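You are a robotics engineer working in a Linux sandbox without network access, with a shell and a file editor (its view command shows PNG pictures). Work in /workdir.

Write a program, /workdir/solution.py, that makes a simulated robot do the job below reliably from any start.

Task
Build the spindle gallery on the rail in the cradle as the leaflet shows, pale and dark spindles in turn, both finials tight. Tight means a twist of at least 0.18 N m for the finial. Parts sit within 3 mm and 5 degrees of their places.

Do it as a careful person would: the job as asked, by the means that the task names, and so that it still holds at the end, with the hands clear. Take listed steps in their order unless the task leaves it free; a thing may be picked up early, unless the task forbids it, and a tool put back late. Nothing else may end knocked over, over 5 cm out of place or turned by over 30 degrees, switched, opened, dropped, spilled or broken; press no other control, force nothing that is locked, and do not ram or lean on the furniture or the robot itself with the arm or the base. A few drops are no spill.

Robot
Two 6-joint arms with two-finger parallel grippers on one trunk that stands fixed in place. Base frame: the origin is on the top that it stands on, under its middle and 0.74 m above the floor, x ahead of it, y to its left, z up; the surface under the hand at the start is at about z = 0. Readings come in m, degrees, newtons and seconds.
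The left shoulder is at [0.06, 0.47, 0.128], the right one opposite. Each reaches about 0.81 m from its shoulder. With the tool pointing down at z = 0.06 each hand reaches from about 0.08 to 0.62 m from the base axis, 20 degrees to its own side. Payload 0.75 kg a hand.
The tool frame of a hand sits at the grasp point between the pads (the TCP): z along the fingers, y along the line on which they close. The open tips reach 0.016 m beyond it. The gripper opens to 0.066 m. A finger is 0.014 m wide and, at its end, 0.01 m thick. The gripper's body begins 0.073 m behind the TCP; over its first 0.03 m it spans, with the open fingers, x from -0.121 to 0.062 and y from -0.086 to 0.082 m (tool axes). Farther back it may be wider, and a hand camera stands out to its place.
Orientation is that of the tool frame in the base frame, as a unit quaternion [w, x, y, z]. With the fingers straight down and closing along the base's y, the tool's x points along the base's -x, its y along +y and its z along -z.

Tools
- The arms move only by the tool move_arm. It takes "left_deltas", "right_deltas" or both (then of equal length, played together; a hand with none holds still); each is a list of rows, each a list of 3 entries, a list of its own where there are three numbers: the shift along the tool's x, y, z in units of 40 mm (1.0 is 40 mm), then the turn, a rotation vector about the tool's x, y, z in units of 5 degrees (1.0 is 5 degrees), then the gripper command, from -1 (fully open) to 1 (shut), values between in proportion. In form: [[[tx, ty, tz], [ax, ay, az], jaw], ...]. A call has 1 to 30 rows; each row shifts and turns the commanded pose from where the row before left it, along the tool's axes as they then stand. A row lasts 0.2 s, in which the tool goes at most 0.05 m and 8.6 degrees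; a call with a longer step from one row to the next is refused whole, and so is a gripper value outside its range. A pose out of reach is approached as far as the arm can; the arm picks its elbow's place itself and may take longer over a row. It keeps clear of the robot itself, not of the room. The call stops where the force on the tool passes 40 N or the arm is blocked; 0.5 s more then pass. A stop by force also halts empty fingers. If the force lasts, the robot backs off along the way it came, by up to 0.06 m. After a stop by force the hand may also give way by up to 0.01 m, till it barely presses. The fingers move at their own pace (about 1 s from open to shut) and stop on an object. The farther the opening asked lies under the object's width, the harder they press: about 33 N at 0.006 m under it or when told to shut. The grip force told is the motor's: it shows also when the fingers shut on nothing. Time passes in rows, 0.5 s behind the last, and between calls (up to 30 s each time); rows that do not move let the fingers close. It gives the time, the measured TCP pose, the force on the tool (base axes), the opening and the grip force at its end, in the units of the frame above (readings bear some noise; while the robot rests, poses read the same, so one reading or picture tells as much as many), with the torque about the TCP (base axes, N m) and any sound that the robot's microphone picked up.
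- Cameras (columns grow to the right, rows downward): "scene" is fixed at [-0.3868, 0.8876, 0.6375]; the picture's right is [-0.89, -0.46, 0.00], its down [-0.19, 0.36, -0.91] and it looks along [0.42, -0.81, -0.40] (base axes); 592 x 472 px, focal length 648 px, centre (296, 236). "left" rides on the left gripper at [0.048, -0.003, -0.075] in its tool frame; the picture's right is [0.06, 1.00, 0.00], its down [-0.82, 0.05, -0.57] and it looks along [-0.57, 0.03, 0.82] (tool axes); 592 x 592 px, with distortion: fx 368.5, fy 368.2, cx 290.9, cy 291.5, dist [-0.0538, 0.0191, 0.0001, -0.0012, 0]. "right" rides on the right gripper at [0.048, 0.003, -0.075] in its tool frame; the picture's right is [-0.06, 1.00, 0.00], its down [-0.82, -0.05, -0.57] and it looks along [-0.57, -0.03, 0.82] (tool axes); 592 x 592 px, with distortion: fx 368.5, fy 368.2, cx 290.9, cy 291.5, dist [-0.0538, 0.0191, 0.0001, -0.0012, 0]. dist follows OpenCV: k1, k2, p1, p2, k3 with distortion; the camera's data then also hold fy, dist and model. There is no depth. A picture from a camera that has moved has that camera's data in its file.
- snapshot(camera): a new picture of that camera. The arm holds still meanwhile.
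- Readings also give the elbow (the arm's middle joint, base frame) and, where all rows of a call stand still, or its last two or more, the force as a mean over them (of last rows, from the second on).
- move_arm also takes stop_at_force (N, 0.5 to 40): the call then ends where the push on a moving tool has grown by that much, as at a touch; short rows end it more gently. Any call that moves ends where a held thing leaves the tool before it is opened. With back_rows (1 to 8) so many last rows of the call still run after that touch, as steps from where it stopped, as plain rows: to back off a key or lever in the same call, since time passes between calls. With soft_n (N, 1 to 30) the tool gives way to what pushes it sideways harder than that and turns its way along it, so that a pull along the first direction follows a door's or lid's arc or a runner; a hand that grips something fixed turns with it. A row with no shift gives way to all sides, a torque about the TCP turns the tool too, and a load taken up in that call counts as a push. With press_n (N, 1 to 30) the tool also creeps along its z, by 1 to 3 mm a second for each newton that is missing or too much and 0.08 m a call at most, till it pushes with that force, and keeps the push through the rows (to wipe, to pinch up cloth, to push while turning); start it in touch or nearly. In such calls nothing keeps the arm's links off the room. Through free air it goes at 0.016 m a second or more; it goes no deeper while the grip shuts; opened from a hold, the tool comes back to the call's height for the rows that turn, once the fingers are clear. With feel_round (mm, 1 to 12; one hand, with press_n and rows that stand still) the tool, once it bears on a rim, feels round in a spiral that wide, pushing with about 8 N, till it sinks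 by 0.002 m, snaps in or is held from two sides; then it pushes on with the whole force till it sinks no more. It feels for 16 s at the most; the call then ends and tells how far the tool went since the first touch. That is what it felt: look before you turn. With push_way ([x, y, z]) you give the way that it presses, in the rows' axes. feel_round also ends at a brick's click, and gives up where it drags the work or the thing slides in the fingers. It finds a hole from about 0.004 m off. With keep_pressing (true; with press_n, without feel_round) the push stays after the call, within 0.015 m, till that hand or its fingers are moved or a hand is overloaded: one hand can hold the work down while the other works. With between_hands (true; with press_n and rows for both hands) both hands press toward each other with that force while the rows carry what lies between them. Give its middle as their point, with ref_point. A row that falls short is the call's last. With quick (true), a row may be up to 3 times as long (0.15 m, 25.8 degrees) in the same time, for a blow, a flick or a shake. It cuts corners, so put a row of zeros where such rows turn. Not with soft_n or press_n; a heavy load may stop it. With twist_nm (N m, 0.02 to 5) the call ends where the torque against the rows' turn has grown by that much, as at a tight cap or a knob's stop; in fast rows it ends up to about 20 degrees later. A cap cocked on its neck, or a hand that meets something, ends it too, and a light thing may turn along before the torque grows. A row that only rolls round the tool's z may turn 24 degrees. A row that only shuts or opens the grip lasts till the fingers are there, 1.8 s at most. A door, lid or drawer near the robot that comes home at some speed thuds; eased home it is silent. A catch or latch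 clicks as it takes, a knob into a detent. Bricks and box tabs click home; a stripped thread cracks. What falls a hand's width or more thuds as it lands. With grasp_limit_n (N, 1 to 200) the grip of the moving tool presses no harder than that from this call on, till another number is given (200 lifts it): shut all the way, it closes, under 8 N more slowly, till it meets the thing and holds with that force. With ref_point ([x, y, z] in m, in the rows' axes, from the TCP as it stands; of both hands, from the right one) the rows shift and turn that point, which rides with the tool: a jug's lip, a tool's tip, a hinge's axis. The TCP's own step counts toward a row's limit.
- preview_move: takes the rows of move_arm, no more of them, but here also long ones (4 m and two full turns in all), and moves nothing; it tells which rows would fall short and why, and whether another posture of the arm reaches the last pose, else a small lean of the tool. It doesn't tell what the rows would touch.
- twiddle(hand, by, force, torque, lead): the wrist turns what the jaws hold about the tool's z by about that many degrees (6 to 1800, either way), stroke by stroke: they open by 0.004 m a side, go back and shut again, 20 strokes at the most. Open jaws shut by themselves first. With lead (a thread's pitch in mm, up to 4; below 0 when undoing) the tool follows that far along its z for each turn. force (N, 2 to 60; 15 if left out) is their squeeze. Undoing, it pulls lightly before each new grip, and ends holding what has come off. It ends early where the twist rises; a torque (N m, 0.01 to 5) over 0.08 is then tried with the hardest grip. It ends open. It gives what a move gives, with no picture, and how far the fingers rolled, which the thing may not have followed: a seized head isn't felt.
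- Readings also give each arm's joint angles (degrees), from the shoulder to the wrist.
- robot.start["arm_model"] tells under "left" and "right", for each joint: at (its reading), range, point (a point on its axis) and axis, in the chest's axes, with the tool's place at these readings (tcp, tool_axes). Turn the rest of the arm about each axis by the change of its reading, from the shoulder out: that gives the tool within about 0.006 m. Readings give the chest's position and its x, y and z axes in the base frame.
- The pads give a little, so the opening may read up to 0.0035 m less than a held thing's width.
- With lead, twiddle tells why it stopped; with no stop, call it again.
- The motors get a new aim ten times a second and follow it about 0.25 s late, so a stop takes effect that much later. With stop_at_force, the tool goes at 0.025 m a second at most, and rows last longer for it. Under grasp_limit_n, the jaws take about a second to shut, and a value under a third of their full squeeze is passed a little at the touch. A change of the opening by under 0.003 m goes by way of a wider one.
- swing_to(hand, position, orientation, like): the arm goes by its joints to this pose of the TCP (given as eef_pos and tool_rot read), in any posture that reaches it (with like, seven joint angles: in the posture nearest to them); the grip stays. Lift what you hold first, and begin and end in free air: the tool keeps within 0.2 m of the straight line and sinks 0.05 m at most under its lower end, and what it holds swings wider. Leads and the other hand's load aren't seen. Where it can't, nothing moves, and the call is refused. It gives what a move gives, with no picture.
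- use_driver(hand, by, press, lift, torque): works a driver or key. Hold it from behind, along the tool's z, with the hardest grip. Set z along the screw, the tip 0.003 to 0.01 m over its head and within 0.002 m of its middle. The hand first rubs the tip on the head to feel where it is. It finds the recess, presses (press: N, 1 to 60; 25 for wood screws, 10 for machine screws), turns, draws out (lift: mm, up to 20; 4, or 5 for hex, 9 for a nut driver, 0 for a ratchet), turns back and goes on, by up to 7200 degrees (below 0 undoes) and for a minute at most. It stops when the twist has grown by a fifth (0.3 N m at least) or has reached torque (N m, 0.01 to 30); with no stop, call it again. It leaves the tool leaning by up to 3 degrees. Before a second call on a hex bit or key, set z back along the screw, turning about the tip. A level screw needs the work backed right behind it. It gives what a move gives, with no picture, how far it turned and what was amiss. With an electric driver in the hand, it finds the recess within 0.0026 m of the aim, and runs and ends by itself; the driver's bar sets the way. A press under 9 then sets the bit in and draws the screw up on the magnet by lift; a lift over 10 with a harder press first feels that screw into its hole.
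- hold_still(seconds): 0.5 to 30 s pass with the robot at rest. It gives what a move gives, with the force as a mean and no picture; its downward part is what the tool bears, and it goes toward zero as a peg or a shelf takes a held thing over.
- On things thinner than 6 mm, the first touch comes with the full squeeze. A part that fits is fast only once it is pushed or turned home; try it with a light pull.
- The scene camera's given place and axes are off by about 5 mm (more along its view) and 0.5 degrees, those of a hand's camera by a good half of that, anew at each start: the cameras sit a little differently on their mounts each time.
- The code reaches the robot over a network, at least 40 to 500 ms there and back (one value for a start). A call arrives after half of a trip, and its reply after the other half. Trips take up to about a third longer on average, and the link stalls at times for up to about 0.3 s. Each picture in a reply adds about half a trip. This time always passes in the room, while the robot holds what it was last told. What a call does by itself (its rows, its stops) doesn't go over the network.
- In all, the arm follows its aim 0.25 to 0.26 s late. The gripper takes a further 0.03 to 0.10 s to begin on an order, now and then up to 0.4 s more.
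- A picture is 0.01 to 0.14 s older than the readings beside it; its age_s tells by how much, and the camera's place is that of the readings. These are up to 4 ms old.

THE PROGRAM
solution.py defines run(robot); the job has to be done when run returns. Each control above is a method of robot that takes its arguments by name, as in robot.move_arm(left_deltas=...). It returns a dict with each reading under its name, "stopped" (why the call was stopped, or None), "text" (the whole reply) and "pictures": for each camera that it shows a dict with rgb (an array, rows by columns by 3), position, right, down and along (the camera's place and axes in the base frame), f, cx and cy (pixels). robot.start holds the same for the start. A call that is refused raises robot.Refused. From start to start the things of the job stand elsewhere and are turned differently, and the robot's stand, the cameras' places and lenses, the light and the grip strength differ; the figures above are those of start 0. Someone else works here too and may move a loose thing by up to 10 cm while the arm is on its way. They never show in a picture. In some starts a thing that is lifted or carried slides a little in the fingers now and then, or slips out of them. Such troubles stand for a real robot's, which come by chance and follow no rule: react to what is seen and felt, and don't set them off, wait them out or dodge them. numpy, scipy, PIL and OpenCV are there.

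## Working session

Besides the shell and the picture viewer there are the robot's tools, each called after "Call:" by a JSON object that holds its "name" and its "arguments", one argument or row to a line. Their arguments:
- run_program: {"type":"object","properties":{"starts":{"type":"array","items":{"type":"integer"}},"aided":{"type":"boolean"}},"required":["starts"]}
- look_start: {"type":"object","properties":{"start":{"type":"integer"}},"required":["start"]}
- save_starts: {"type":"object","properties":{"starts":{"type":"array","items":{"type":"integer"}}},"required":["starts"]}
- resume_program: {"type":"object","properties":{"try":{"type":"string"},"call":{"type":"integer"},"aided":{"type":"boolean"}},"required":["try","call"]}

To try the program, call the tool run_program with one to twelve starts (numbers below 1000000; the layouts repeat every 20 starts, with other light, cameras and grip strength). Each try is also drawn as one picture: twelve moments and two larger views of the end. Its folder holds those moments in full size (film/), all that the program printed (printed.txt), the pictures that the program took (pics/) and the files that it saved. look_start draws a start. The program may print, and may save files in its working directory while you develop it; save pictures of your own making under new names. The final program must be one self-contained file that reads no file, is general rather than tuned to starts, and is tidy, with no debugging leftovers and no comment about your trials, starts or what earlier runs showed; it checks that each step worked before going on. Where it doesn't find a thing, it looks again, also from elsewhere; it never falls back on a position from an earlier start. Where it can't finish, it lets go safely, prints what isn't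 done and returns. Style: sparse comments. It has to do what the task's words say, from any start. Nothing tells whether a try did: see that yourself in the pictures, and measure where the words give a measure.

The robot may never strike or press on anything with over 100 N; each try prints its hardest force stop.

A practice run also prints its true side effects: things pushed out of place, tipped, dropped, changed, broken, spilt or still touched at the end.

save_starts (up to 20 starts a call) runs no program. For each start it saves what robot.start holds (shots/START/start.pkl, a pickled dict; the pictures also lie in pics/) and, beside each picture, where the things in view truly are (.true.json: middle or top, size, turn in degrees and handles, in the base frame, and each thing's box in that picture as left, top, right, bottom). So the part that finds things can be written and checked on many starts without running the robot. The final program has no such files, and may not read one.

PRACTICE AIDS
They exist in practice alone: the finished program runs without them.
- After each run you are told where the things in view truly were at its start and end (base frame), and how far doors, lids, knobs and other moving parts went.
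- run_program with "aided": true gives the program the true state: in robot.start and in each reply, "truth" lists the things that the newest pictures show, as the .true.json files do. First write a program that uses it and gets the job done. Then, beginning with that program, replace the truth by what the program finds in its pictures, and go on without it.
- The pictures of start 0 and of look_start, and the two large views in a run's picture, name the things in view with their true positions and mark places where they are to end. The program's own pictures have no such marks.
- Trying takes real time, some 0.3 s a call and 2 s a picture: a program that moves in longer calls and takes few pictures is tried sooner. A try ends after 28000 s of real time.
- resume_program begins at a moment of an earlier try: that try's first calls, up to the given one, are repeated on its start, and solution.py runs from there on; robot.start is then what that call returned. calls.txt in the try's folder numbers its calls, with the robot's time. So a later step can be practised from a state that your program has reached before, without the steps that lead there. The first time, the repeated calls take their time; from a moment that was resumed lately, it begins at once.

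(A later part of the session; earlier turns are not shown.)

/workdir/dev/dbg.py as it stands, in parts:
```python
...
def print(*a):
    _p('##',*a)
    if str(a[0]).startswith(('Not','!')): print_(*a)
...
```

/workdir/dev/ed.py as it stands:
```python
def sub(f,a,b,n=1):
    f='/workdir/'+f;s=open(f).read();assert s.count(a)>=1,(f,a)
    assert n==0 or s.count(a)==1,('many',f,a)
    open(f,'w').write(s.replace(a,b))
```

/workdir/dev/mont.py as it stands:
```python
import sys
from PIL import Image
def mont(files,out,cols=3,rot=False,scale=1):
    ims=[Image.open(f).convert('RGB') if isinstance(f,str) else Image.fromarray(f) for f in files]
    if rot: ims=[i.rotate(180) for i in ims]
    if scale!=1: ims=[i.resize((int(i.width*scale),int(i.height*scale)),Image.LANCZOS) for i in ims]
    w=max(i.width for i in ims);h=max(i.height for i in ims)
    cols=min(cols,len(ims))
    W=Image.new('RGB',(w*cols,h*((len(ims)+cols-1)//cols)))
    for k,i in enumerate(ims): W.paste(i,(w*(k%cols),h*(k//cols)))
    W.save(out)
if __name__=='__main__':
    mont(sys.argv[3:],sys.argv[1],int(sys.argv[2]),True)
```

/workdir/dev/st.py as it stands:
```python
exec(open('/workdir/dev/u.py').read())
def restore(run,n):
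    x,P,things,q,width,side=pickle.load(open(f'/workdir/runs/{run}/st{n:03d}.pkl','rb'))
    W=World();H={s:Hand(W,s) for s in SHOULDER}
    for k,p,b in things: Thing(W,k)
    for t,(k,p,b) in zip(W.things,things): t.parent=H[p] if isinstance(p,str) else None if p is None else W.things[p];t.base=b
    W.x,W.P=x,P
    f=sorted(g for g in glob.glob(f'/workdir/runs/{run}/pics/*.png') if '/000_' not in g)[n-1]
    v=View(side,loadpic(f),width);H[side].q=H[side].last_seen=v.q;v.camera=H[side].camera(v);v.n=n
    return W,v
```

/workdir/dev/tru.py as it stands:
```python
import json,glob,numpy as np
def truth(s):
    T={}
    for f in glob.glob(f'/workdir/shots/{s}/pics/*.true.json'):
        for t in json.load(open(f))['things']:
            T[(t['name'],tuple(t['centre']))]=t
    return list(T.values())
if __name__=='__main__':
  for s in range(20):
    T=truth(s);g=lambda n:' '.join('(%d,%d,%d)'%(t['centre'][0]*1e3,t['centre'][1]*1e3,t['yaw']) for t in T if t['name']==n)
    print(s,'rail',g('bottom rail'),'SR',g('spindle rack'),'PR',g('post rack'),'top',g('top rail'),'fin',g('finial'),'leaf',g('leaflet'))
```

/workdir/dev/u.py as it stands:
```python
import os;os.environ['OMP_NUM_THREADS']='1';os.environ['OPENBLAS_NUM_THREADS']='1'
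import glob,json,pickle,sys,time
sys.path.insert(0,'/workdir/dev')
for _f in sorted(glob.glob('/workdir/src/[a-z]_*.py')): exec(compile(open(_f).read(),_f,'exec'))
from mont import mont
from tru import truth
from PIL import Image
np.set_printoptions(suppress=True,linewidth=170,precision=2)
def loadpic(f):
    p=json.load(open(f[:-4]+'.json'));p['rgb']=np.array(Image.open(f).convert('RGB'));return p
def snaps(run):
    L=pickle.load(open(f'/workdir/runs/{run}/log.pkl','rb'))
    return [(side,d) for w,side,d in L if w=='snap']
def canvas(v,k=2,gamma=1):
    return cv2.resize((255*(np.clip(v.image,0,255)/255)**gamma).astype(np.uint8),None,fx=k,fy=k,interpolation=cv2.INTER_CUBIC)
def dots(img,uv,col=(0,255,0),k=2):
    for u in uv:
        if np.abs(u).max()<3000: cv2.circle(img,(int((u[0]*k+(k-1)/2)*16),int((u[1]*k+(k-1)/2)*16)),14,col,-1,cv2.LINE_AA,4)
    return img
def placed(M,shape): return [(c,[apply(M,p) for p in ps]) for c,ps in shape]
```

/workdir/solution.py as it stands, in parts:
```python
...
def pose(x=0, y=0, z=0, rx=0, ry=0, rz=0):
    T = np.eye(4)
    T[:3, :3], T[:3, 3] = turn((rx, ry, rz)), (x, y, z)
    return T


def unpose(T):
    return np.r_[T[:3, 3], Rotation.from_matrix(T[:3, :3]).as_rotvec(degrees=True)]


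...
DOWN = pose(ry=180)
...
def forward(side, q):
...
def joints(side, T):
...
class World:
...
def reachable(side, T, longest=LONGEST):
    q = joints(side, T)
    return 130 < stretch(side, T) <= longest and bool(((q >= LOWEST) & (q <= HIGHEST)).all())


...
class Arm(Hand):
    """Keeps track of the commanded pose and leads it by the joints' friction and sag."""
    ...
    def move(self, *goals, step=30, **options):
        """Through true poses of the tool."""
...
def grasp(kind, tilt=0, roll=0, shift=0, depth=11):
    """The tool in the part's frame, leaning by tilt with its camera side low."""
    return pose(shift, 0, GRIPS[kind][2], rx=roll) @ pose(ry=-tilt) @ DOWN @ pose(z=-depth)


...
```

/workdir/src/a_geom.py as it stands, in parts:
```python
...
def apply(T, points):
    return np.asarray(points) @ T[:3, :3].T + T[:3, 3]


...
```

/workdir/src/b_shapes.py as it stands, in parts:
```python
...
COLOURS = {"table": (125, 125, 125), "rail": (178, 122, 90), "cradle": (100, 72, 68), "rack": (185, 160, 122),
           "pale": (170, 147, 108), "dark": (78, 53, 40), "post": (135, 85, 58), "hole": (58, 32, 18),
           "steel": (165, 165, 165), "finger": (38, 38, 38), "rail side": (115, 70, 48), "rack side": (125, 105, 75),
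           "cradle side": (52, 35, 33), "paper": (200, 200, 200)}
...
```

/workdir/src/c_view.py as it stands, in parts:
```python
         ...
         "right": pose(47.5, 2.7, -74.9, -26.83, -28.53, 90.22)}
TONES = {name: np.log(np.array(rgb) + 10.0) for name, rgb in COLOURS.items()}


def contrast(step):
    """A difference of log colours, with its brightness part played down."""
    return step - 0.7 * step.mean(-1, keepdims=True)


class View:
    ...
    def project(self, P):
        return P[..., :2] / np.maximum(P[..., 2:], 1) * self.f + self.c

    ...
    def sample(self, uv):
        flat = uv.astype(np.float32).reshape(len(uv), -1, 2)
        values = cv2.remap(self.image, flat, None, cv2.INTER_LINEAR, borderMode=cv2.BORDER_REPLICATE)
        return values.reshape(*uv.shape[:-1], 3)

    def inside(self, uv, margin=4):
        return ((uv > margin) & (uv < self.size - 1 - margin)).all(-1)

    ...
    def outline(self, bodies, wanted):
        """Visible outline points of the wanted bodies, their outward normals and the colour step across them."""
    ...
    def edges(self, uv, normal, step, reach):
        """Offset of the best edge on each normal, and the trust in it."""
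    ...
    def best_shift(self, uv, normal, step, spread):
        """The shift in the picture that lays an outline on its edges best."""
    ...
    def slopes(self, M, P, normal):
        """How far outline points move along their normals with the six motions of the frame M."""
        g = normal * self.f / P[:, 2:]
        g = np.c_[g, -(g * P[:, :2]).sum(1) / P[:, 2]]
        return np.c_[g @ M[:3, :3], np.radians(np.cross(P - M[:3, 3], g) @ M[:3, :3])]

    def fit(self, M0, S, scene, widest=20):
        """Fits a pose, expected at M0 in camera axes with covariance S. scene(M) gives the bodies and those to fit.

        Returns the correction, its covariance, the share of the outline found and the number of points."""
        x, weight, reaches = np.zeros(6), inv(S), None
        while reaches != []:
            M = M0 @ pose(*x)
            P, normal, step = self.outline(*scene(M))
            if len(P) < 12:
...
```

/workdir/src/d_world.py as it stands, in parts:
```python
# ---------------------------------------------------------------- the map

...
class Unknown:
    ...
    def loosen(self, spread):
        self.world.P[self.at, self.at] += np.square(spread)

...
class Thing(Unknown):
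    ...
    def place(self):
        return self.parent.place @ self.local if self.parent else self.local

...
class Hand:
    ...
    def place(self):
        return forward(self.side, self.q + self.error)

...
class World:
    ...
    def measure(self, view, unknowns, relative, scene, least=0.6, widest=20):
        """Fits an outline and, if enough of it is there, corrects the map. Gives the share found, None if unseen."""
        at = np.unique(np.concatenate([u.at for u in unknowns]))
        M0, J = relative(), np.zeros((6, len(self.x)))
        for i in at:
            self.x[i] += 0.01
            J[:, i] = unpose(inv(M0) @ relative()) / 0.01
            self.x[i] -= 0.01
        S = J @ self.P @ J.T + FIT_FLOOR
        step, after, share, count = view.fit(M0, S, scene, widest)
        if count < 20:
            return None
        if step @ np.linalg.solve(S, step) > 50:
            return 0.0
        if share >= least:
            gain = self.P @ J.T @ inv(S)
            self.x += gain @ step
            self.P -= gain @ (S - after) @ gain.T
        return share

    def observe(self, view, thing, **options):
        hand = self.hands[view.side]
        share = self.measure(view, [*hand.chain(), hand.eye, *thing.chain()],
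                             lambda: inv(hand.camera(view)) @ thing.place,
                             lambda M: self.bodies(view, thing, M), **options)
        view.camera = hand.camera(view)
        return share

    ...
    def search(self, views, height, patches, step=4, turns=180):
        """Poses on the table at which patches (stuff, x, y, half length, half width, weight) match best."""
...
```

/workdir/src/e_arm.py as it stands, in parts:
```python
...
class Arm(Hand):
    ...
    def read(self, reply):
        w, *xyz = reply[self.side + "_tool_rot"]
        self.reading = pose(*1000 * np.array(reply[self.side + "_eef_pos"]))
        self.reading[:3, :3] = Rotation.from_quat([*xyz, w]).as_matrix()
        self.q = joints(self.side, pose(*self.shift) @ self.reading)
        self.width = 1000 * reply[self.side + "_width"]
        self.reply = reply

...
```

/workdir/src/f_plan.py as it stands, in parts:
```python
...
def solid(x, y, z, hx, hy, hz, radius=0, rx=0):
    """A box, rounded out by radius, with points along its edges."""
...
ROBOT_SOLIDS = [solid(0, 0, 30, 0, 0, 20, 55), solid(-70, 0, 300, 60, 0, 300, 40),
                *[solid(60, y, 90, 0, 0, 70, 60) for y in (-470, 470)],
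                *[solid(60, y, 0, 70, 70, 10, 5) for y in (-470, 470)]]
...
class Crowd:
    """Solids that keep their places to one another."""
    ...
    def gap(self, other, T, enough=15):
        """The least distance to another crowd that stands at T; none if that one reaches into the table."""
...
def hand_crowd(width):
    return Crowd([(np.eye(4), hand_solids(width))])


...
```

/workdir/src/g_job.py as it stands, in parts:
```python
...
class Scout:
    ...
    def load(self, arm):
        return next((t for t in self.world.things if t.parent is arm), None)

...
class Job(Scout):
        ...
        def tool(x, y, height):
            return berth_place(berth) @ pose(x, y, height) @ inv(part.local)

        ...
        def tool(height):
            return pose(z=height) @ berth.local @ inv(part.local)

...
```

Call:
{"name": "run_program", "arguments": {
  "starts": [5]
}}

```text
start 5: the program ran to its end; ended at 9 s after 6 calls; force stops 0; side effects: none; picture: runs/014_start5/film.png
truly, at the start (base frame, m): top rail middle [0.435, -0.24, 0.008], turned -101.0 degrees; pale spindle middle [0.369, 0.213, 0.047], turned -67.0 degrees; dark spindle middle [0.397, 0.147, 0.047], turned -67.0 degrees; pale spindle middle [0.383, 0.18, 0.047], turned -67.0 degrees; dark spindle middle [0.411, 0.114, 0.047], turned -67.0 degrees; pale spindle middle [0.448, 0.169, 0.047], turned -67.0 degrees; dark spindle middle [0.42, 0.235, 0.047], turned -67.0 degrees; pale spindle middle [0.434, 0.202, 0.047], turned -67.0 degrees; corner post middle [0.289, -0.364, 0.054], turned -70.0 degrees; corner post middle [0.313, -0.43, 0.054], turned -70.0 degrees; finial middle [0.154, -0.25, 0.018], turned -112.0 degrees; finial middle [0.165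, -0.103, 0.018], turned -31.0 degrees; spindle rack middle [0.415, 0.175, 0.01], turned -67.0 degrees; post rack middle [0.301, -0.397, 0.01], turned -70.0 degrees; bottom rail middle [0.34, -0.088, 0.018], turned -90.0 degrees; leaflet middle [0.608, -0.106, 0.133], turned -92.0 degrees
truly, at the end (base frame, m): top rail middle [0.435, -0.24, 0.008], turned -101.0 degrees; pale spindle middle [0.369, 0.213, 0.047], turned -67.0 degrees; dark spindle middle [0.397, 0.147, 0.047], turned -67.0 degrees; pale spindle middle [0.383, 0.18, 0.047], turned -67.0 degrees; dark spindle middle [0.411, 0.114, 0.047], turned -67.0 degrees; pale spindle middle [0.448, 0.169, 0.047], turned -67.0 degrees; dark spindle middle [0.42, 0.235, 0.047], turned -67.0 degrees; pale spindle middle [0.434, 0.202, 0.047], turned -67.0 degrees; corner post middle [0.289, -0.364, 0.054], turned -70.0 degrees; corner post middle [0.313, -0.43, 0.054], turned -70.0 degrees; finial middle [0.154, -0.25, 0.018], turned -112.0 degrees; post rack middle [0.301, -0.397, 0.01], turned -70.0 degrees; bottom rail middle [0.34, -0.088, 0.018], turned -90.0 degrees; leaflet middle [0.608, -0.106, 0.133], turned -92.0 degrees; spindle rack middle [0.415, 0.175, 0.01], turned -67.0 degrees
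{'stopped': None, 'text': "left hand would fall short: row 6, 7 (row 6: the arm would meet the robot's body; short by 0.023 m and 0.0 degrees; no clear posture reaches the last pose from here)", 'left hand would fall short': "row 6, 7 (row 6: the arm would meet the robot's body; short by 0.023 m and 0.0 degrees; no clear posture reaches the last pose from here)"}
{'stopped': None, 'text': 'every row is in reach', 'every row is in reach': ''}
{'stopped': None, 'text': 'left hand would fall short: row 1, 2, 3 (row 1: joint 6 at its end (1 is at the shoulder); short by 0.054 m and 49.0 degrees; no clear posture reaches the last pose from here)', 'left hand would fall short': 'row 1, 2, 3 (row 1: joint 6 at its end (1 is at the shoulder); short by 0.054 m and 49.0 degrees; no clear posture reaches the last pose from here)'}
clock: 8.8
left_eef_pos: [0.0607, 0.3406, 0.1075]
left_tool_rot: [-0.012, 0.837, 0.547, -0.018]
left_ft_force: [-1.1, 0.1, 3.8]
left_ft_torque: [0.14, -0.06, -0.03]
left_width: 0.066
left_grasp_force: 0.0
left_joint angles: [85.9, -42.4, 0.0, 148.4, 2.6, 74.3, -28.5]
left_elbow: [0.0495, 0.6289, 0.3927]
left hand out of reach, approached as far as the arm can: row 3 (row 3: the arm would meet the robot's body; short by 0.011 m and 0.0 degrees)
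right_eef_pos: [0.3624, -0.2699, 0.2235]
right_tool_rot: [-0.004, -0.001, 1.0, -0.002]
right_ft_force: [-0.2, 0.6, 1.6]
right_ft_torque: [-0.04, 0.01, -0.01]
right_width: 0.066
right_grasp_force: 0.1
right_joint angles: [33.4, 0.9, 0.0, 89.8, 0.1, 89.8, 33.2]
right_elbow: [0.1144, -0.4345, 0.4257]
left joints allow a turn about the tool's z of: [0.0, -60.0]
chest position: [0.0001, -0.0001, 0.1281]
chest axes: [[1.0, 0.0, 0.0], [0.0, 1.0, 0.0], [0.0, 0.0, 1.0]]
```

```bash
cd /workdir && cat src/[a-z]_*.py > solution.py && cat >> solution.py <<'E'

def run(robot):
    import pickle,re
    W=World();arm=Arm(robot,W,'left');r=Arm(robot,W,'right')
    r.move(pose(300,-470,290)@DOWN)
    arm.move(pose(280,330,260)@DOWN)
    def rows(Ts):
        last=forward('left',arm.command);out=[]
        for T in Ts:
            s=unpose(inv(last)@T);last=T;out.append([(s[:3]/40).tolist(),(s[3:]/5).tolist(),-1])
        return out
    rng=np.random.default_rng(int(abs(robot.start['left_eef_pos'][0])*1e5));out=[]
    while len(out)<500:
        if rng.random()<.65:
            a=np.radians(rng.uniform(-125,20));d=rng.uniform(100,260);xy=np.array([60+d*np.cos(a),470+d*np.sin(a)])
        else:
            a=np.radians(rng.uniform(-30,110));d=rng.uniform(70,220);xy=np.array([d*np.cos(a),d*np.sin(a)])
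        T=pose(*xy,rz=rng.uniform(0,360))@grasp('pale',rng.choice([0,0,10,20,30,40]))
        Ts=[pose(z=z-T[2,3])@T for z in range(220,19,-20)]
        if not all(reachable('left',t) for t in Ts): continue
        qa,qb=arm.q,joints('left',Ts[0])
        lead=[forward('left',qa+s*(qb-qa)) for s in (.25,.5,.75)]
        try: p=robot.preview_move(left_deltas=rows(lead+Ts))
        except robot.Refused: continue
        out.append((Ts,p['text']))
    pickle.dump(out,open('prev.pkl','wb'))
E
```

```text
(no output)
```

Call:
{"name": "run_program", "arguments": {
  "starts": [5]
}}

```text
start 5: the program ran to its end; ended at 39 s after 502 calls; force stops 0; side effects: none; picture: runs/015_start5/film.png
truly, at the start (base frame, m): top rail middle [0.435, -0.24, 0.008], turned -101.0 degrees; pale spindle middle [0.369, 0.213, 0.047], turned -67.0 degrees; dark spindle middle [0.397, 0.147, 0.047], turned -67.0 degrees; pale spindle middle [0.383, 0.18, 0.047], turned -67.0 degrees; dark spindle middle [0.411, 0.114, 0.047], turned -67.0 degrees; pale spindle middle [0.448, 0.169, 0.047], turned -67.0 degrees; dark spindle middle [0.42, 0.235, 0.047], turned -67.0 degrees; pale spindle middle [0.434, 0.202, 0.047], turned -67.0 degrees; corner post middle [0.289, -0.364, 0.054], turned -70.0 degrees; corner post middle [0.313, -0.43, 0.054], turned -70.0 degrees; finial middle [0.154, -0.25, 0.018], turned -112.0 degrees; finial middle [0.165, -0.103, 0.018], turned -31.0 degrees; spindle rack middle [0.415, 0.175, 0.01], turned -67.0 degrees; post rack middle [0.301, -0.397, 0.01], turned -70.0 degrees; bottom rail middle [0.34, -0.088, 0.018], turned -90.0 degrees; leaflet middle [0.608, -0.106, 0.133], turned -92.0 degrees
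truly, at the end (base frame, m): top rail middle [0.435, -0.24, 0.008], turned -101.0 degrees; pale spindle middle [0.369, 0.213, 0.047], turned -67.0 degrees; dark spindle middle [0.397, 0.147, 0.047], turned -67.0 degrees; pale spindle middle [0.383, 0.18, 0.047], turned -67.0 degrees; dark spindle middle [0.411, 0.114, 0.047], turned -67.0 degrees; pale spindle middle [0.448, 0.169, 0.047], turned -67.0 degrees; dark spindle middle [0.42, 0.235, 0.047], turned -67.0 degrees; pale spindle middle [0.434, 0.202, 0.047], turned -67.0 degrees; corner post middle [0.289, -0.364, 0.054], turned -70.0 degrees; corner post middle [0.313, -0.43, 0.054], turned -70.0 degrees; finial middle [0.154, -0.25, 0.018], turned -112.0 degrees; finial middle [0.165, -0.103, 0.018], turned -31.0 degrees; post rack middle [0.301, -0.397, 0.01], turned -70.0 degrees; spindle rack middle [0.415, 0.175, 0.01], turned -67.0 degrees
```

```bash
cd /workdir && cat > dev/prev.py <<'E'
exec(open('dev/u.py').read())
import re,collections
D=pickle.load(open('runs/015_start5/prev.pkl','rb'))
why=collections.Counter();S=[]
for Ts,t in D:
    m=re.search(r'\(row (\d+): ([^;]*)',t)
    first=int(m.group(1))-4 if m else 99
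    why[m.group(2) if m else 'ok']+=1
    if first<0: why['lead']+=1;continue
    for i,T in enumerate(Ts):
        if i<=first: S.append((T,i<first,m.group(2) if m and i==first else ''))
print(why)
def gaps(solids):
    R=Crowd([(np.eye(4),solids)]);h=hand_crowd(66)
    return np.array([R.gap(h,pose(z=0)@T,80) if apply(T,h.points)[:,2].min()>3 else np.nan for T,ok,w in S])
if __name__=='__main__':
    g=gaps(ROBOT_SOLIDS);ok=np.array([s[1] for s in S]);sh=np.array([s[0][1,3]>230 for s in S])
    for name,m in(('shoulder',sh),('trunk',~sh)):
        print(name,'bad gaps',np.sort(g[m&~ok&np.isfinite(g)]).round(0))
        print(' ok hist',np.histogram(g[m&ok&np.isfinite(g)],[-100,-10,0,5,10,15,20,30,40,60,81])[0])
    for (T,o,w),x in zip(S,g):
        if not o and x>12: print(T[:3,3].round(),joints('left',T).round(),round(x),w)
E
python dev/prev.py
```

```text
Counter({'ok': 324, "the arm would meet the robot's body": 176})
shoulder bad gaps [-61. -48. -46. -45. -44. -41. -38. -37. -36. -36. -35. -35. -34. -34. -33. -33. -32. -31. -31. -31. -30. -30. -30. -30. -28. -28. -26. -25. -24. -24. -24. -22. -22.
 -20. -20. -20. -20. -20. -20. -19. -18. -17. -17. -17. -17. -16. -15. -15. -14. -14. -13. -13. -13. -13. -11. -11. -11. -11. -10. -10.  -8.  -8.  -8.  -8.  -8.  -7.
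  -7.  -6.  -5.  -5.  -4.  -4.  -3.  -3.  -3.  -2.  -2.  -1.  -0.   1.   2.   3.   4.   4.   4.   5.   5.   6.   7.   7.   7.   7.   8.   8.   8.   8.   9.  10.  10.
  11.  12.  12.  13.  13.  13.  14.  14.  14.  15.  18.  21.  25.  28.  39.  40.]
 ok hist [ 105   81   48   86  104   84  193  203  443 1401]
trunk bad gaps [-89. -77. -71. -68. -67. -60. -58. -46. -45. -43. -42. -42. -42. -42. -42. -42. -42. -42. -42. -42. -42. -41. -41. -40. -39. -34. -32. -31. -30. -27. -24. -21. -18.
 -16. -12.]
 ok hist [470 117  90  80  61  80 129 103 268 342]
[-28. 327.  40.] [-122.  -12.  141.    0.   51.  -46.] 21 the arm would meet the robot's body
[ 78. 323.  40.] [-61.   3. 134. -18.  69. 156.] 28 the arm would meet the robot's body
[ 61. 320.  80.] [-116.    4.  128.   20.   84. -157.] 40 the arm would meet the robot's body
[141. 352.  80.] [-39. -12. 134. -13.  74. 147.] 13 the arm would meet the robot's body
[-27. 326.  60.] [-109.  -17.  140.  -12.   57.   95.] 15 the arm would meet the robot's body
[193. 372.  40.] [ -62.    3.  134.   22.   67. -149.] 25 the arm would meet the robot's body
[210. 526.  80.] [ 50.  -8. 134. -24.  74. 139.] 14 the arm would meet the robot's body
[111. 319.  40.] [-71. -15. 143.  -0.  52.  46.] 13 the arm would meet the robot's body
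[ 32. 332. 100.] [-77.   1. 127. -17.  90. 159.] 39 the arm would meet the robot's body
[199. 472. 100.] [ 18. -15. 132. -12.  80. 148.] 14 the arm would meet the robot's body
[100. 308.  40.] [-88. -14. 143.  13.  51. -93.] 12 the arm would meet the robot's body
[199. 375.  60.] [-11. -14. 140. -23.  60. 115.] 18 the arm would meet the robot's body
[-18. 327.  80.] [-77.  -6. 138. -34.  76. 140.] 13 the arm would meet the robot's body
[208. 400.  60.] [ -47.  -10.  137.   19.   64. -131.] 14 the arm would meet the robot's body
```

```bash
cd /workdir && cat > /tmp/p2.py <<'E'
__name__='x'
exec(open('dev/prev.py').read())
S=[s for s in S if s[0][1,3]>230]
ok=np.array([s[1] for s in S])
for r1,top,r2 in ((60,160,0),(74,160,0),(74,130,55),(74,130,62),(70,130,62),(76,110,62),(76,90,65),(72,110,66)):
    sol=[solid(60,470,(top+20)/2,0,0,(top-20)/2,r1),solid(60,470,0,70,70,10,5)]+([solid(60,470,250,0,0,100,r2)] if r2 else [])
    g=gaps(sol);f=np.isfinite(g)
    print(r1,top,r2,'missed',np.sort(g[f&~ok&(g>0)]).round(0),'false bad',(f&ok&(g<=0)).sum(),'of',(f&ok).sum())
E
python /tmp/p2.py
```

```text
Counter({'ok': 324, "the arm would meet the robot's body": 176})
60 160 0 missed [ 1.  2.  3.  4.  4.  4.  5.  5.  6.  7.  7.  7.  7.  8.  8.  8.  8.  9. 10. 10. 11. 12. 12. 13. 13. 13. 14. 14. 14. 15. 18. 21. 25. 28. 39. 40.] false bad 186 of 2748
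74 160 0 missed [ 0.  0.  1.  4.  7. 13. 14. 25. 26.] false bad 405 of 2748
74 130 55 missed [ 0.  1.  2.  2.  2.  4.  5.  6.  7.  7. 13. 14. 14. 25. 31.] false bad 592 of 2748
74 130 62 missed [ 1.  1.  1.  2.  2.  4.  6.  7.  7.  9. 13. 14. 25. 31.] false bad 660 of 2748
70 130 62 missed [ 0.  1.  1.  1.  1.  2.  2.  3.  5.  6.  6.  8.  9. 10. 11. 11. 17. 18. 27. 35.] false bad 623 of 2748
76 110 62 missed [ 1.  1.  1.  3.  3.  5.  5.  5.  9. 11. 12. 12. 13. 23. 30.] false bad 638 of 2748
76 90 65 missed [ 0.  0.  1.  3.  3.  3.  5.  6.  8.  8.  8.  8.  9.  9. 10. 18. 18. 23. 30.] false bad 674 of 2748
72 110 66 missed [ 0.  1.  2.  5.  5.  7.  7.  7.  8.  9.  9. 16. 17. 23. 34.] false bad 694 of 2748
```

```bash
cd /workdir/runs/013_start54; n=$(grep -n "shifted 128" dbg.txt | cut -d: -f1); sed -n "$((n-14)),$((n+1))p" dbg.txt | cut -c1-170; echo ...; n=$(grep -n "limit at 56" dbg.txt | head -1| cut -d: -f1); sed -n "$((n-22)),$((n+3))p" dbg.txt | cut -c1-190; cd ../013_start43; echo; n=$(grep -n "not where" dbg.txt | head -1| cut -d: -f1); sed -n "$((n-12)),$((n+8))p" dbg.txt | cut -c1-170
```

```text
##   pushed [[0.3, -0.2, 17.2], [0.3, 1.2, 17.8]]
   send l 18 {'stop_at_force': 14} -> [192.6 -39.  103.2] F [-2.0, 4.9, -2.7] w 22.8 stopped in row 18 (left hand): the force on the tool changed by as much as was asked;
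look 127 left t 545.1 at [192.9 -38.9 103.3] w 22.8
   fit 127 top rail held 0.84 260 step [-0.01 -0.    0.02  0.01  0.48  0.09] sd [0.56 0.06 0.14 0.53 0.11 0.03] local [  0.16   0.03 -11.99   0.33   0.72   0.01]
   fit 127 top rail held 0.85 260 step [ 0.15  0.    0.03 -0.02  0.53  0.12] sd [1.34 0.08 0.18 0.64 0.19 0.04] local [  0.32   0.03 -11.98   0.3    0.79   0.07]
   fit 127 rail  0.99 125 step [ 0.14 -0.14 -0.07 -0.01 -0.02  0.  ] sd [0.43 0.05 0.18 0.15 0.09 0.05]
##   pushed [[0.3, 0.2, 0.9], [0.3, 0.5, -0.2]]
   send l 1  -> [193.  -37.3 107. ] F [-2.4, 10.4, -2.7] w 34.1 
   send l 3  -> [193.9 -37.5 148.6] F [-1.1, 1.9, -3.7] w 34.1 
   send l 4  -> [235.4 -36.7 168.5] F [-4.1, 12.0, -5.0] w 34.1 
look 128 left t 551.0 at [235.8 -37.  169. ] w 34.1
   fit 128 rail  0.66 425 step [ 0.07  0.1  -0.29 -0.15 -0.04 -0.  ] sd [0.51 0.14 0.53 0.13 0.1  0.07]
   fit 128 top rail  0.49 198 step [ 0.08  0.02 -0.22 -0.1  -0.1   0.07] sd [0.51 0.19 0.61 0.49 0.25 0.1 ]
   fit 128 top rail  0.63 193 step [-0.61  2.47  8.25 -8.22  2.72 -0.65] sd [0.68 0.13 0.46 0.69 0.27 0.1 ]
## ! shifted 128 top rail  0.63 [-0.   2.1  7.5 -8.   2.7 -0.6]
##   confirm top rail 0.6269430051813472 [-0.   2.1  7.5 -8.   2.7 -0.6]
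...
   fit 172 finial  0.96 56 step [ 0.3   0.02 -2.03  0.07  0.23 -0.06] sd [0.23 0.11 0.93 0.4  0.46 1.28]
   send r 7  -> [  35.2 -329.7   65.2] F [-0.1, -0.3, 3.5] w 47.4 
look 173 right t 839.9 at [  35.1 -330.3   64.4] w 47.4
   fit 173 finial  1.0 74 step [ 0.75 -0.64 -0.9   0.03 -0.08  0.31] sd [0.15 0.06 0.37 0.34 0.38 1.26]
   send r 2  -> [  35.6 -329.3   52.2] F [-0.2, -0.9, 4.0] w 47.4 
look 174 right t 842.2 at [  35.4 -329.1   52.6] w 47.4
   fit 174 finial  1.0 79 step [ 0.5  -0.08  0.24 -0.01 -0.13  0.32] sd [0.13 0.06 0.26 0.29 0.33 1.21]
   send r 2  -> [  35.7 -329.8   51.3] F [0.2, 0.0, 4.9] w 47.4 
look 175 right t 844.3 at [  35.6 -329.5   51.2] w 47.4
   fit 175 finial  1.0 77 step [ 0.05 -0.11 -0.05  0.02 -0.03  0.07] sd [0.11 0.06 0.22 0.27 0.29 1.19]
   send r 1  -> [  35.7 -329.6   50.3] F [0.3, -0.4, 3.9] w 47.4 
look 176 right t 846.5 at [  35.6 -329.5   50.4] w 47.4
   fit 176 finial  0.99 77 step [ 0.01 -0.04 -0.03  0.02  0.    0.14] sd [0.11 0.06 0.2  0.25 0.27 1.18]
   send r 2  -> [  35.8 -329.9   50. ] F [-0.3, -1.1, 3.6] w 47.4 
look 177 right t 848.5 at [  35.7 -329.8   50. ] w 47.4
   fit 177 finial  1.0 77 step [ 0.08  0.1   0.    0.02 -0.01  0.15] sd [0.1  0.05 0.19 0.23 0.25 1.18]
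   send r 1  -> [  35.6 -330.4   49.6] F [-0.9, -0.4, 2.7] w 47.4 
look 178 right t 850.6 at [  36.  -330.2   49.8] w 47.4
   fit 178 finial  1.0 77 step [-0.02 -0.11  0.02 -0.   -0.01  0.13] sd [0.1  0.05 0.19 0.22 0.23 1.17]
   send r 2  -> [  35.7 -330.6   49.3] F [-0.1, -1.3, 2.6] w 47.4 
look 179 right t 852.7 at [  36.1 -330.5   49.5] w 47.4
   fit 179 finial  1.0 77 step [-0.01 -0.04  0.04 -0.01 -0.02  0.15] sd [0.1  0.05 0.18 0.21 0.22 1.17]
## ! Trouble: stopped in row 1 (right hand): the force on the tool passed its limit at 56 N (the readings are from after the stop); the commanded pose is now the measured one
   send r 1  -> [  34.5 -324.3   55.4] F [1.2, 0.5, 7.2] w 9.7 
   send r 6  -> [  35.  -324.8  123.9] F [-0.7, 1.5, -4.2] w 9.9 
## finial right 0.1 lean 0 [128.   0. 117.]

look 151 right t 656.3 at [160.2  32.3  81. ] w 41.7
   fit 151 finial  1.0 72 step [-0.07 -0.51 -0.61 -0.04 -0.02  0.18] sd [0.16 0.07 0.44 0.36 0.36 1.18]
## finial left 0.1 lean 0 [128.   0. 117.]
   send r 22  -> [ 301.5 -473.7  288.4] F [-4.1, 0.6, -2.9] w 41.7 
   send l 21  -> [159.8  28.  145.2] F [-0.4, -0.7, 2.2] w 24.0 
   send l 1 {'grasp_limit_n': 200} -> [159.6  28.  143. ] F [1.3, -1.0, 1.8] w 47.6 
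look 152 left t 671.0 at [159.7  28.6 142.8] w 47.6
   fit 152 finial  1.0 60 step [ 0.39  0.3  -2.44  0.03  0.35 -0.06] sd [0.28 0.11 1.03 0.3  0.37 1.26]
   send l 7  -> [159.9  28.1  64.6] F [0.3, -0.5, 2.3] w 47.6 
look 153 left t 674.3 at [160.1  28.3  64.1] w 47.6
   fit 153 finial  0.0 70 step [-0.  0. -0.  0.  0.  0.] sd [2.98 1.8  1.79 0.31 0.55 1.45]
   fit 153 finial  0.0 65 step [ 19.13 -11.13   0.62  -0.04  -0.26   0.32] sd [1.39 0.57 1.76 0.32 0.53 5.88]
## ! Trouble: the finial is not where it was
   send l 1  -> [160.4  29.   62.5] F [-0.9, 1.3, 1.2] w 57.3 
   send l 6  -> [160.9  30.6 134.3] F [0.7, -0.4, -3.5] w 57.3 
   send l 21  -> [194.8  30.2 299.5] F [-3.0, 9.8, -5.3] w 57.3 
   send l 1  -> [195.3  30.3 299.9] F [-2.6, 9.7, -6.1] w 65.4 
look 154 left t 686.3 at [195.8  29.9 299.2] w 65.4
   fit 154 rail  0.91 687 step [ 2.08 -0.35 -0.35 -0.03 -0.21  0.  ] sd [0.29 0.29 0.79 0.16 0.11 0.08]
locate finial False
   send l 15  -> [299.6 469.6 291.9] F [5.4, -1.0, 3.7] w 65.4 
```

```bash
cd /workdir && grep -h "confirm" runs/013_start*/dbg.txt | awk '{printf "%s %s %.2f|", $3, ($4=="rail"?"":""), ($4=="rail"?$5:$4)}' | fold -w 200; python - <<'E'
import cv2,numpy as np,glob,re
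fs=[]
for s in (54,41,45):
    t=open(f'runs/013_start{s}/dbg.txt').read();i=t.index('confirm top');n=re.findall(r'look (\d+)',t[:i])[-1];fs.append(f'runs/013_start{s}/v{int(n):03d}.jpg')
print(fs)
cv2.imwrite('/tmp/a.png',np.hstack([cv2.imread(f)[300:1184,250:900] for f in fs]))
E
```

```text
post  0.71|post  0.88|pale  0.90|post  0.75|post  0.81|pale  0.96|pale  0.92|pale  0.95|pale  0.96|dark  1.00|dark  0.98|dark  0.89|top  0.79|post  0.85|post  0.72|pale  0.92|pale  0.97|pale  0.91|pos
t  0.72|post  0.87|pale  0.90|pale  0.90|pale  0.81|pale  0.92|dark  0.89|dark  0.88|dark  0.99|dark  0.86|top  0.84|post  0.87|post  0.75|pale  0.91|pale  0.93|pale  0.95|pale  0.98|dark  0.86|dark  
0.94|dark  0.97|dark  0.85|top  0.85|post  0.81|post  0.92|pale  0.94|pale  0.79|pale  1.00|post  0.78|post  0.83|pale  0.91|pale  0.89|pale  0.95|pale  0.94|dark  0.99|dark  0.83|dark  0.88|top  0.63
|top  0.82|['runs/013_start54/v128.jpg', 'runs/013_start41/v139.jpg', 'runs/013_start45/v150.jpg']
```

View /tmp/a.png

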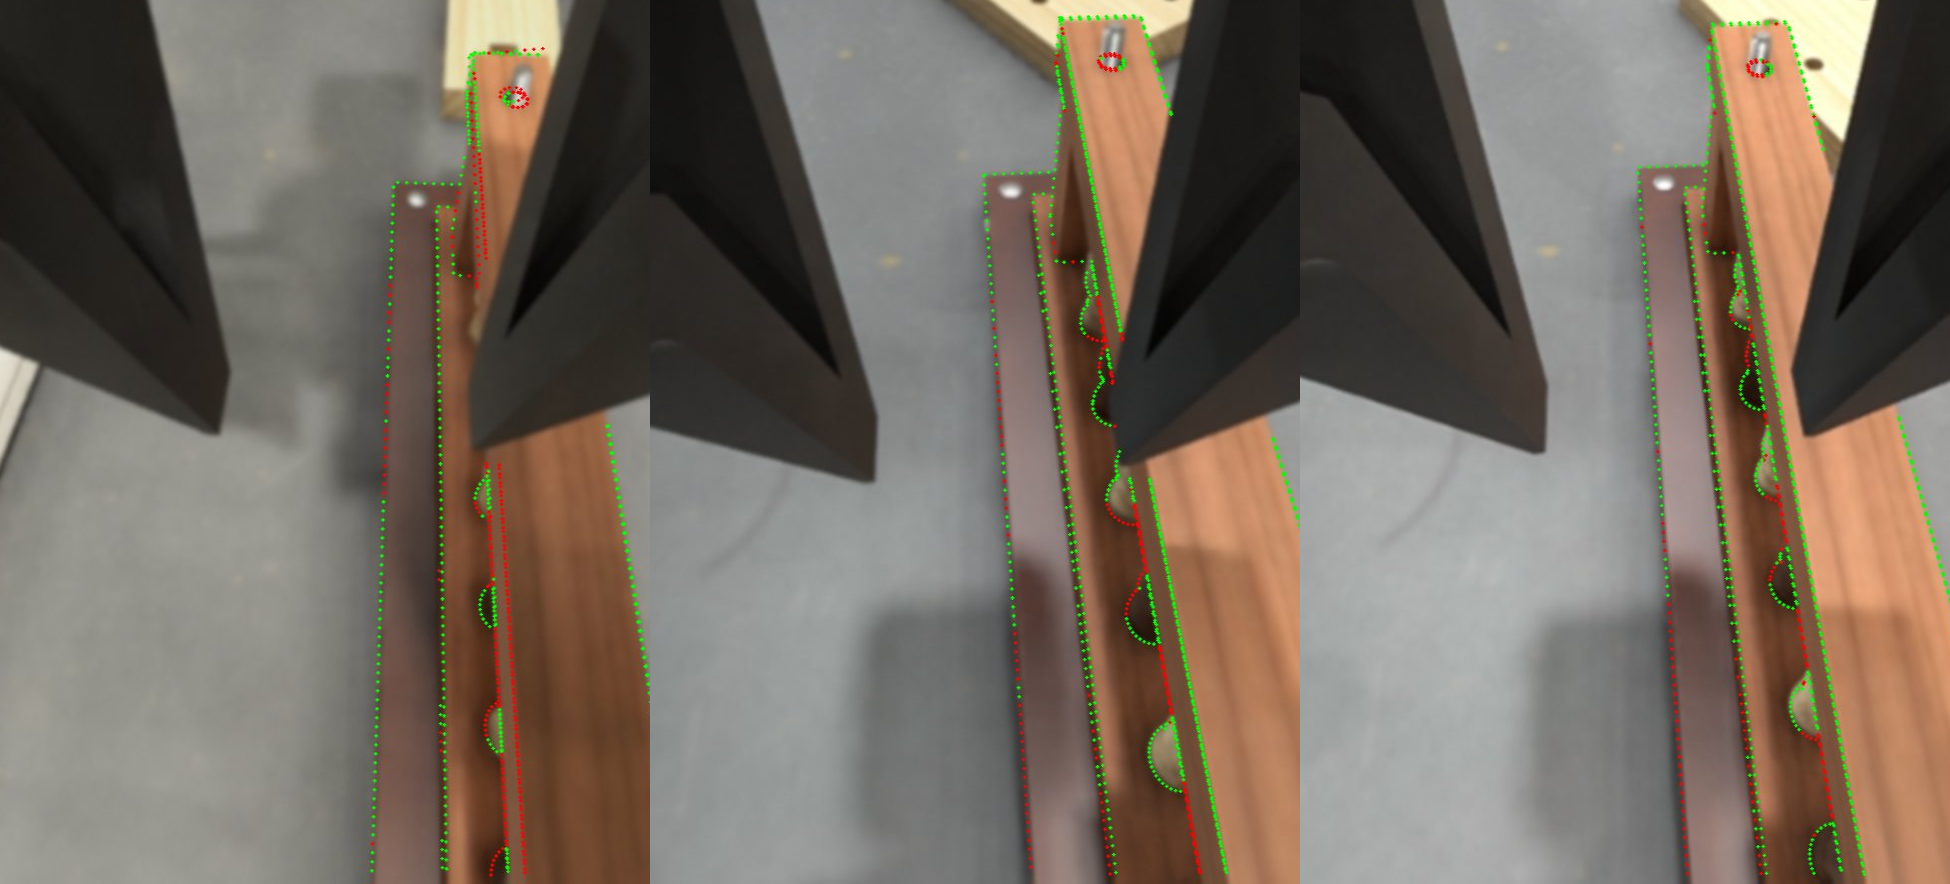

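```bash
cd /workdir && python - <<'E'
s=open('src/c_view.py').read()
i=s.index('    def fit(self, M0');j=s.index('# ---------------------------------------------------------------- the map') if '--- the map' in s else len(s)
new='''    def best_slides(self, P, normal, step, way, weight):
        """The two shifts along way, other than none, that lay an outline on edges best."""
        shifts = np.arange(-45, 45, np.clip(np.median(P[:, 2]) / self.f[0], 0.4, 1))
        uv = self.project(P + shifts[:, None, None] * way)
        ratio = (self.sample(uv - 2 * normal) + 10) / (self.sample(uv + 2 * normal) + 10)
        match = np.tanh(np.maximum((contrast(np.log(ratio)) * step).sum(-1), 0) / 0.2)
        score, found = np.where(self.inside(uv), match, 0.5) @ weight, [0]
        for _ in range(2):
            score[abs(shifts - found[-1]) < 3] = 0
            found.append(shifts[score.argmax()])
        return found[1:]

    def settle(self, M0, S, scene, x, reaches):
        """Draws the outline onto the edges near it, starting from the correction x."""
        weight = inv(S)
        for reach in reaches:
            M = M0 @ pose(*x)
            P, normal, step = self.outline(*scene(M))
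            if len(P) < 12:
                return Fit(x, S, 0.0, 0.0, len(P), None)
            J = self.slopes(M, P, normal)
            offset, trust = self.edges(self.project(P), normal, step, max(reach, 3))
            dx = np.zeros(6)
            for _ in range(6):
                w = trust / (1 + ((J @ dx - offset) / (0.3 * reach)) ** 2) * min(1, 120 / len(P))
                H = J.T @ (w[:, None] * J) + weight
                dx = np.linalg.solve(H, J.T @ (w * offset) - weight @ x)
            x = x + dx
        found = (trust > 0.5) & (abs(J @ dx - offset) < 0.9 + 0.4 * self.f[0] / P[:, 2])
        flow = np.array([self.project(P + way) - self.project(P) for way in M[:3, :3].T])
        across = ((flow * normal).sum(-1) / (norm(flow, axis=-1) + 1e-9)) ** 2
        axis = across.sum(1).argmin()
        lengthwise = (across[axis] @ found + 6 * found.mean()) / (across[axis].sum() + 6)
        slides = lambda: [pose(*np.eye(3)[axis] * d) for d in self.best_slides(P, normal, step, M[:3, axis], across[axis])]
        return Fit(x, inv(H), found.mean(), lengthwise, len(P), slides)

    def fit(self, M0, S, scene, widest=20):
        """Fits a pose, expected at M0 in camera axes with covariance S. scene(M) gives the bodies and those to fit."""
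        x, reaches = np.zeros(6), (5, 4, 3, 2)
        P, normal, step = self.outline(*scene(M0))
        if len(P) >= 12:
            J = self.slopes(M0, P, normal)
            spread = min(widest, np.median(np.sqrt((J @ S * J).sum(1))))
            if spread > 3:
                offset = normal @ self.best_shift(self.project(P), normal, step, spread)
                x, reaches = np.linalg.solve(J.T @ J / len(P) + inv(S), J.T @ offset / len(P)), (8, 6, 4, 3, 2)
        first = best = self.settle(M0, S, scene, x, reaches)
        if first.share > 0.3 and first.lengthwise < 0.8:  # long edges and rows of holes also fit where they are not
            for slide in first.slides():
                start = unpose(pose(*first.step) @ slide)
                other = self.settle(M0, S + np.outer(start - first.step, start - first.step), scene, start, (6, 4, 3, 2))
                if other.share > best.share and other.lengthwise > max(best.lengthwise, first.lengthwise + 0.12, 0.65):
                    best = other
        return best


'''
s=s[:i]+new+s[j:]
s=s.replace('''def contrast(step):''','''# A fit: the correction, its covariance, the share of the outline found, that share among the points that fix the
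# thing along its length, the number of points, and a source of other guesses along that length.
Fit = namedtuple("Fit", "step spread share lengthwise count slides")


def contrast(step):''').replace('''for name, rgb in COLOURS.items()}


# A fit''','''for name, rgb in COLOURS.items()}
# A fit''')
open('src/c_view.py','w').write(s)
exec(open('dev/ed.py').read())
sub('src/d_world.py','''        step, after, share, count = view.fit(M0, S, scene, widest)
        if count < 20:
            return None
        if step @ np.linalg.solve(S, step) > 50:
            return 0.0
        if share >= least:
            gain = self.P @ J.T @ inv(S)
            self.x += gain @ step
            self.P -= gain @ (S - after) @ gain.T
''','''        fit = view.fit(M0, S, scene, widest)
        if fit.count < 20:
            return None
        if fit.step @ np.linalg.solve(S, fit.step) > 50:
            return 0.0
        share = min(fit.share, fit.lengthwise + 0.1)
        if share >= least:
            gain = self.P @ J.T @ inv(S)
            self.x += gain @ fit.step
            self.P -= gain @ (S - fit.spread) @ gain.T
''')
E
tail -5 src/c_view.py; head -8 src/d_world.py
cat > dev/rf.py <<'E'
exec(open('dev/st.py').read())
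import re
# replays recorded fits: run, kind
def replay(run,kinds,every=1):
    t=open(f'runs/{run}/dbg.txt').read();out=[];seen=set()
    for n,k,h,sh in re.findall(r'fit (\d+) ([a-z ]+?) (held|) ([\d.]+) ',t):
        n=int(n)
        if k not in kinds or (n,k) in seen or n<9 or n%every: continue
        seen.add((n,k));W,v=restore(run,n)
        c=[x for x in W.things if x.kind==k and x.known and x.held==bool(h)]
        if not c: continue
        th=min(c,key=lambda x:norm(x.place[:3,3]-v.tool[:3,3]))
        R=[];_s=View.settle
        def settle(self,*a): r=_s(self,*a);R.append(r);return r
        View.settle=settle
        _f=View.fit
        def fit(self,*a): r=_f(self,*a);R.append(r);return r
        View.fit=fit
        if th.held: th.loosen((0.2, 0.05, 0.2, 0.1, 0.4, 0.05))
        elif k!='rail': th.loosen((1.5,1.5,0,0,0,.7))
        s=W.observe(v,th);View.settle=_s;View.fit=_f
        out.append((n,k+h,R[0].share,R[0].lengthwise,R[-1].share,R[-1].lengthwise,(R[-1].step-R[0].step)[:3],s))
    return out
if __name__=='__main__':
    for run in sys.argv[3:]:
        o=replay(run,sys.argv[1].split(','),int(sys.argv[2]))
        for k in sorted({r[1] for r in o}):
            a=np.array([r[2:6] for r in o if r[1]==k]);print(run,k,len(a),'share',np.percentile(a[:,0],[0,10,50]),'len',np.percentile(a[:,1],[0,10,50]))
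        for r in [r for r in o if norm(r[6])>1 or r[5]<.5][:8]: print('    ',r[0],r[1],np.array(r[2:6]),r[6].round(1))
E
python dev/rf.py rail 5 013_start40 013_start47 013_start46 013_start42 > /tmp/r1 2>&1 & python dev/rf.py rail 2 013_start41 013_start43 013_start45 013_start54 > /tmp/r2 2>&1; wait; cat /tmp/r1 /tmp/r2
```

```text
                if other.share > best.share and other.lengthwise > max(best.lengthwise, first.lengthwise + 0.12, 0.65):
                    best = other
        return best


# ---------------------------------------------------------------- the map

COLUMNS = ("post", "spindle", "pale", "dark")
ON_TABLE = (40, 40, 0.2, 0.15, 0.15, 20)
IN_HOLE = (0.1, 0.1, 0.1, 0.2, 0.2, 0.3)
FIT_FLOOR = np.diag([0.08, 0.08, 0.08, 0.08, 0.08, 0.05]) ** 2
PLAY = np.array([0.15, 0.2, 0.25, 0.4, 0.4, 0.35])
CELL, CELLS, MAP_MIDDLE = 2.5, 500, np.array([250.0, -40.0])
013_start40 rail 74 share [0.47 0.53 0.59] len [0.08 0.09 0.15]
     40 rail [0.7  0.27 0.93 0.75] [11.8  0.   0.2]
     45 rail [0.74 0.31 0.95 0.84] [10.8  0.   0.1]
     50 rail [0.69 0.22 0.96 0.88] [10.6 -0.  -0. ]
     55 rail [0.64 0.09 0.95 0.91] [ 9.7 -0.1 -0. ]
     60 rail [0.64 0.1  0.97 0.99] [ 9.1 -0.1 -0.1]
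     65 rail [0.72 0.21 0.96 0.89] [ 9.5  0.  -0. ]
     70 rail [0.71 0.13 0.95 0.87] [ 9.1 -0.  -0.1]
     75 rail [0.55 0.1  0.83 0.92] [10.5 -0.1  0.2]
013_start47 rail 51 share [0.2  0.46 0.68] len [0.1  0.15 0.29]
     25 rail [0.78 0.37 0.78 0.37] [0. 0. 0.]
     30 rail [0.59 0.16 0.59 0.16] [0. 0. 0.]
     35 rail [0.69 0.24 0.69 0.24] [0. 0. 0.]
     40 rail [0.77 0.39 0.77 0.39] [0. 0. 0.]
     45 rail [0.57 0.21 0.57 0.21] [0. 0. 0.]
     50 rail [0.73 0.3  0.73 0.3 ] [0. 0. 0.]
     60 rail [0.76 0.48 0.76 0.48] [0. 0. 0.]
     65 rail [0.73 0.21 0.73 0.21] [0. 0. 0.]
013_start46 rail 7 share [0.81 0.84 0.91] len [0.81 0.87 0.96]
013_start42 rail 7 share [0.92 0.92 0.95] len [0.85 0.87 0.94]
013_start41 rail 60 share [0.66 0.72 0.94] len [0.59 0.69 0.9 ]
013_start43 rail 65 share [0.67 0.72 0.91] len [0.58 0.67 0.88]
013_start45 rail 66 share [0.67 0.75 0.94] len [0.57 0.74 0.89]
013_start54 rail 57 share [0.61 0.76 0.93] len [0.24 0.64 0.89]
     130 rail [0.68 0.32 0.68 0.32] [0. 0. 0.]
     132 rail [0.61 0.24 0.61 0.24] [0. 0. 0.]
```

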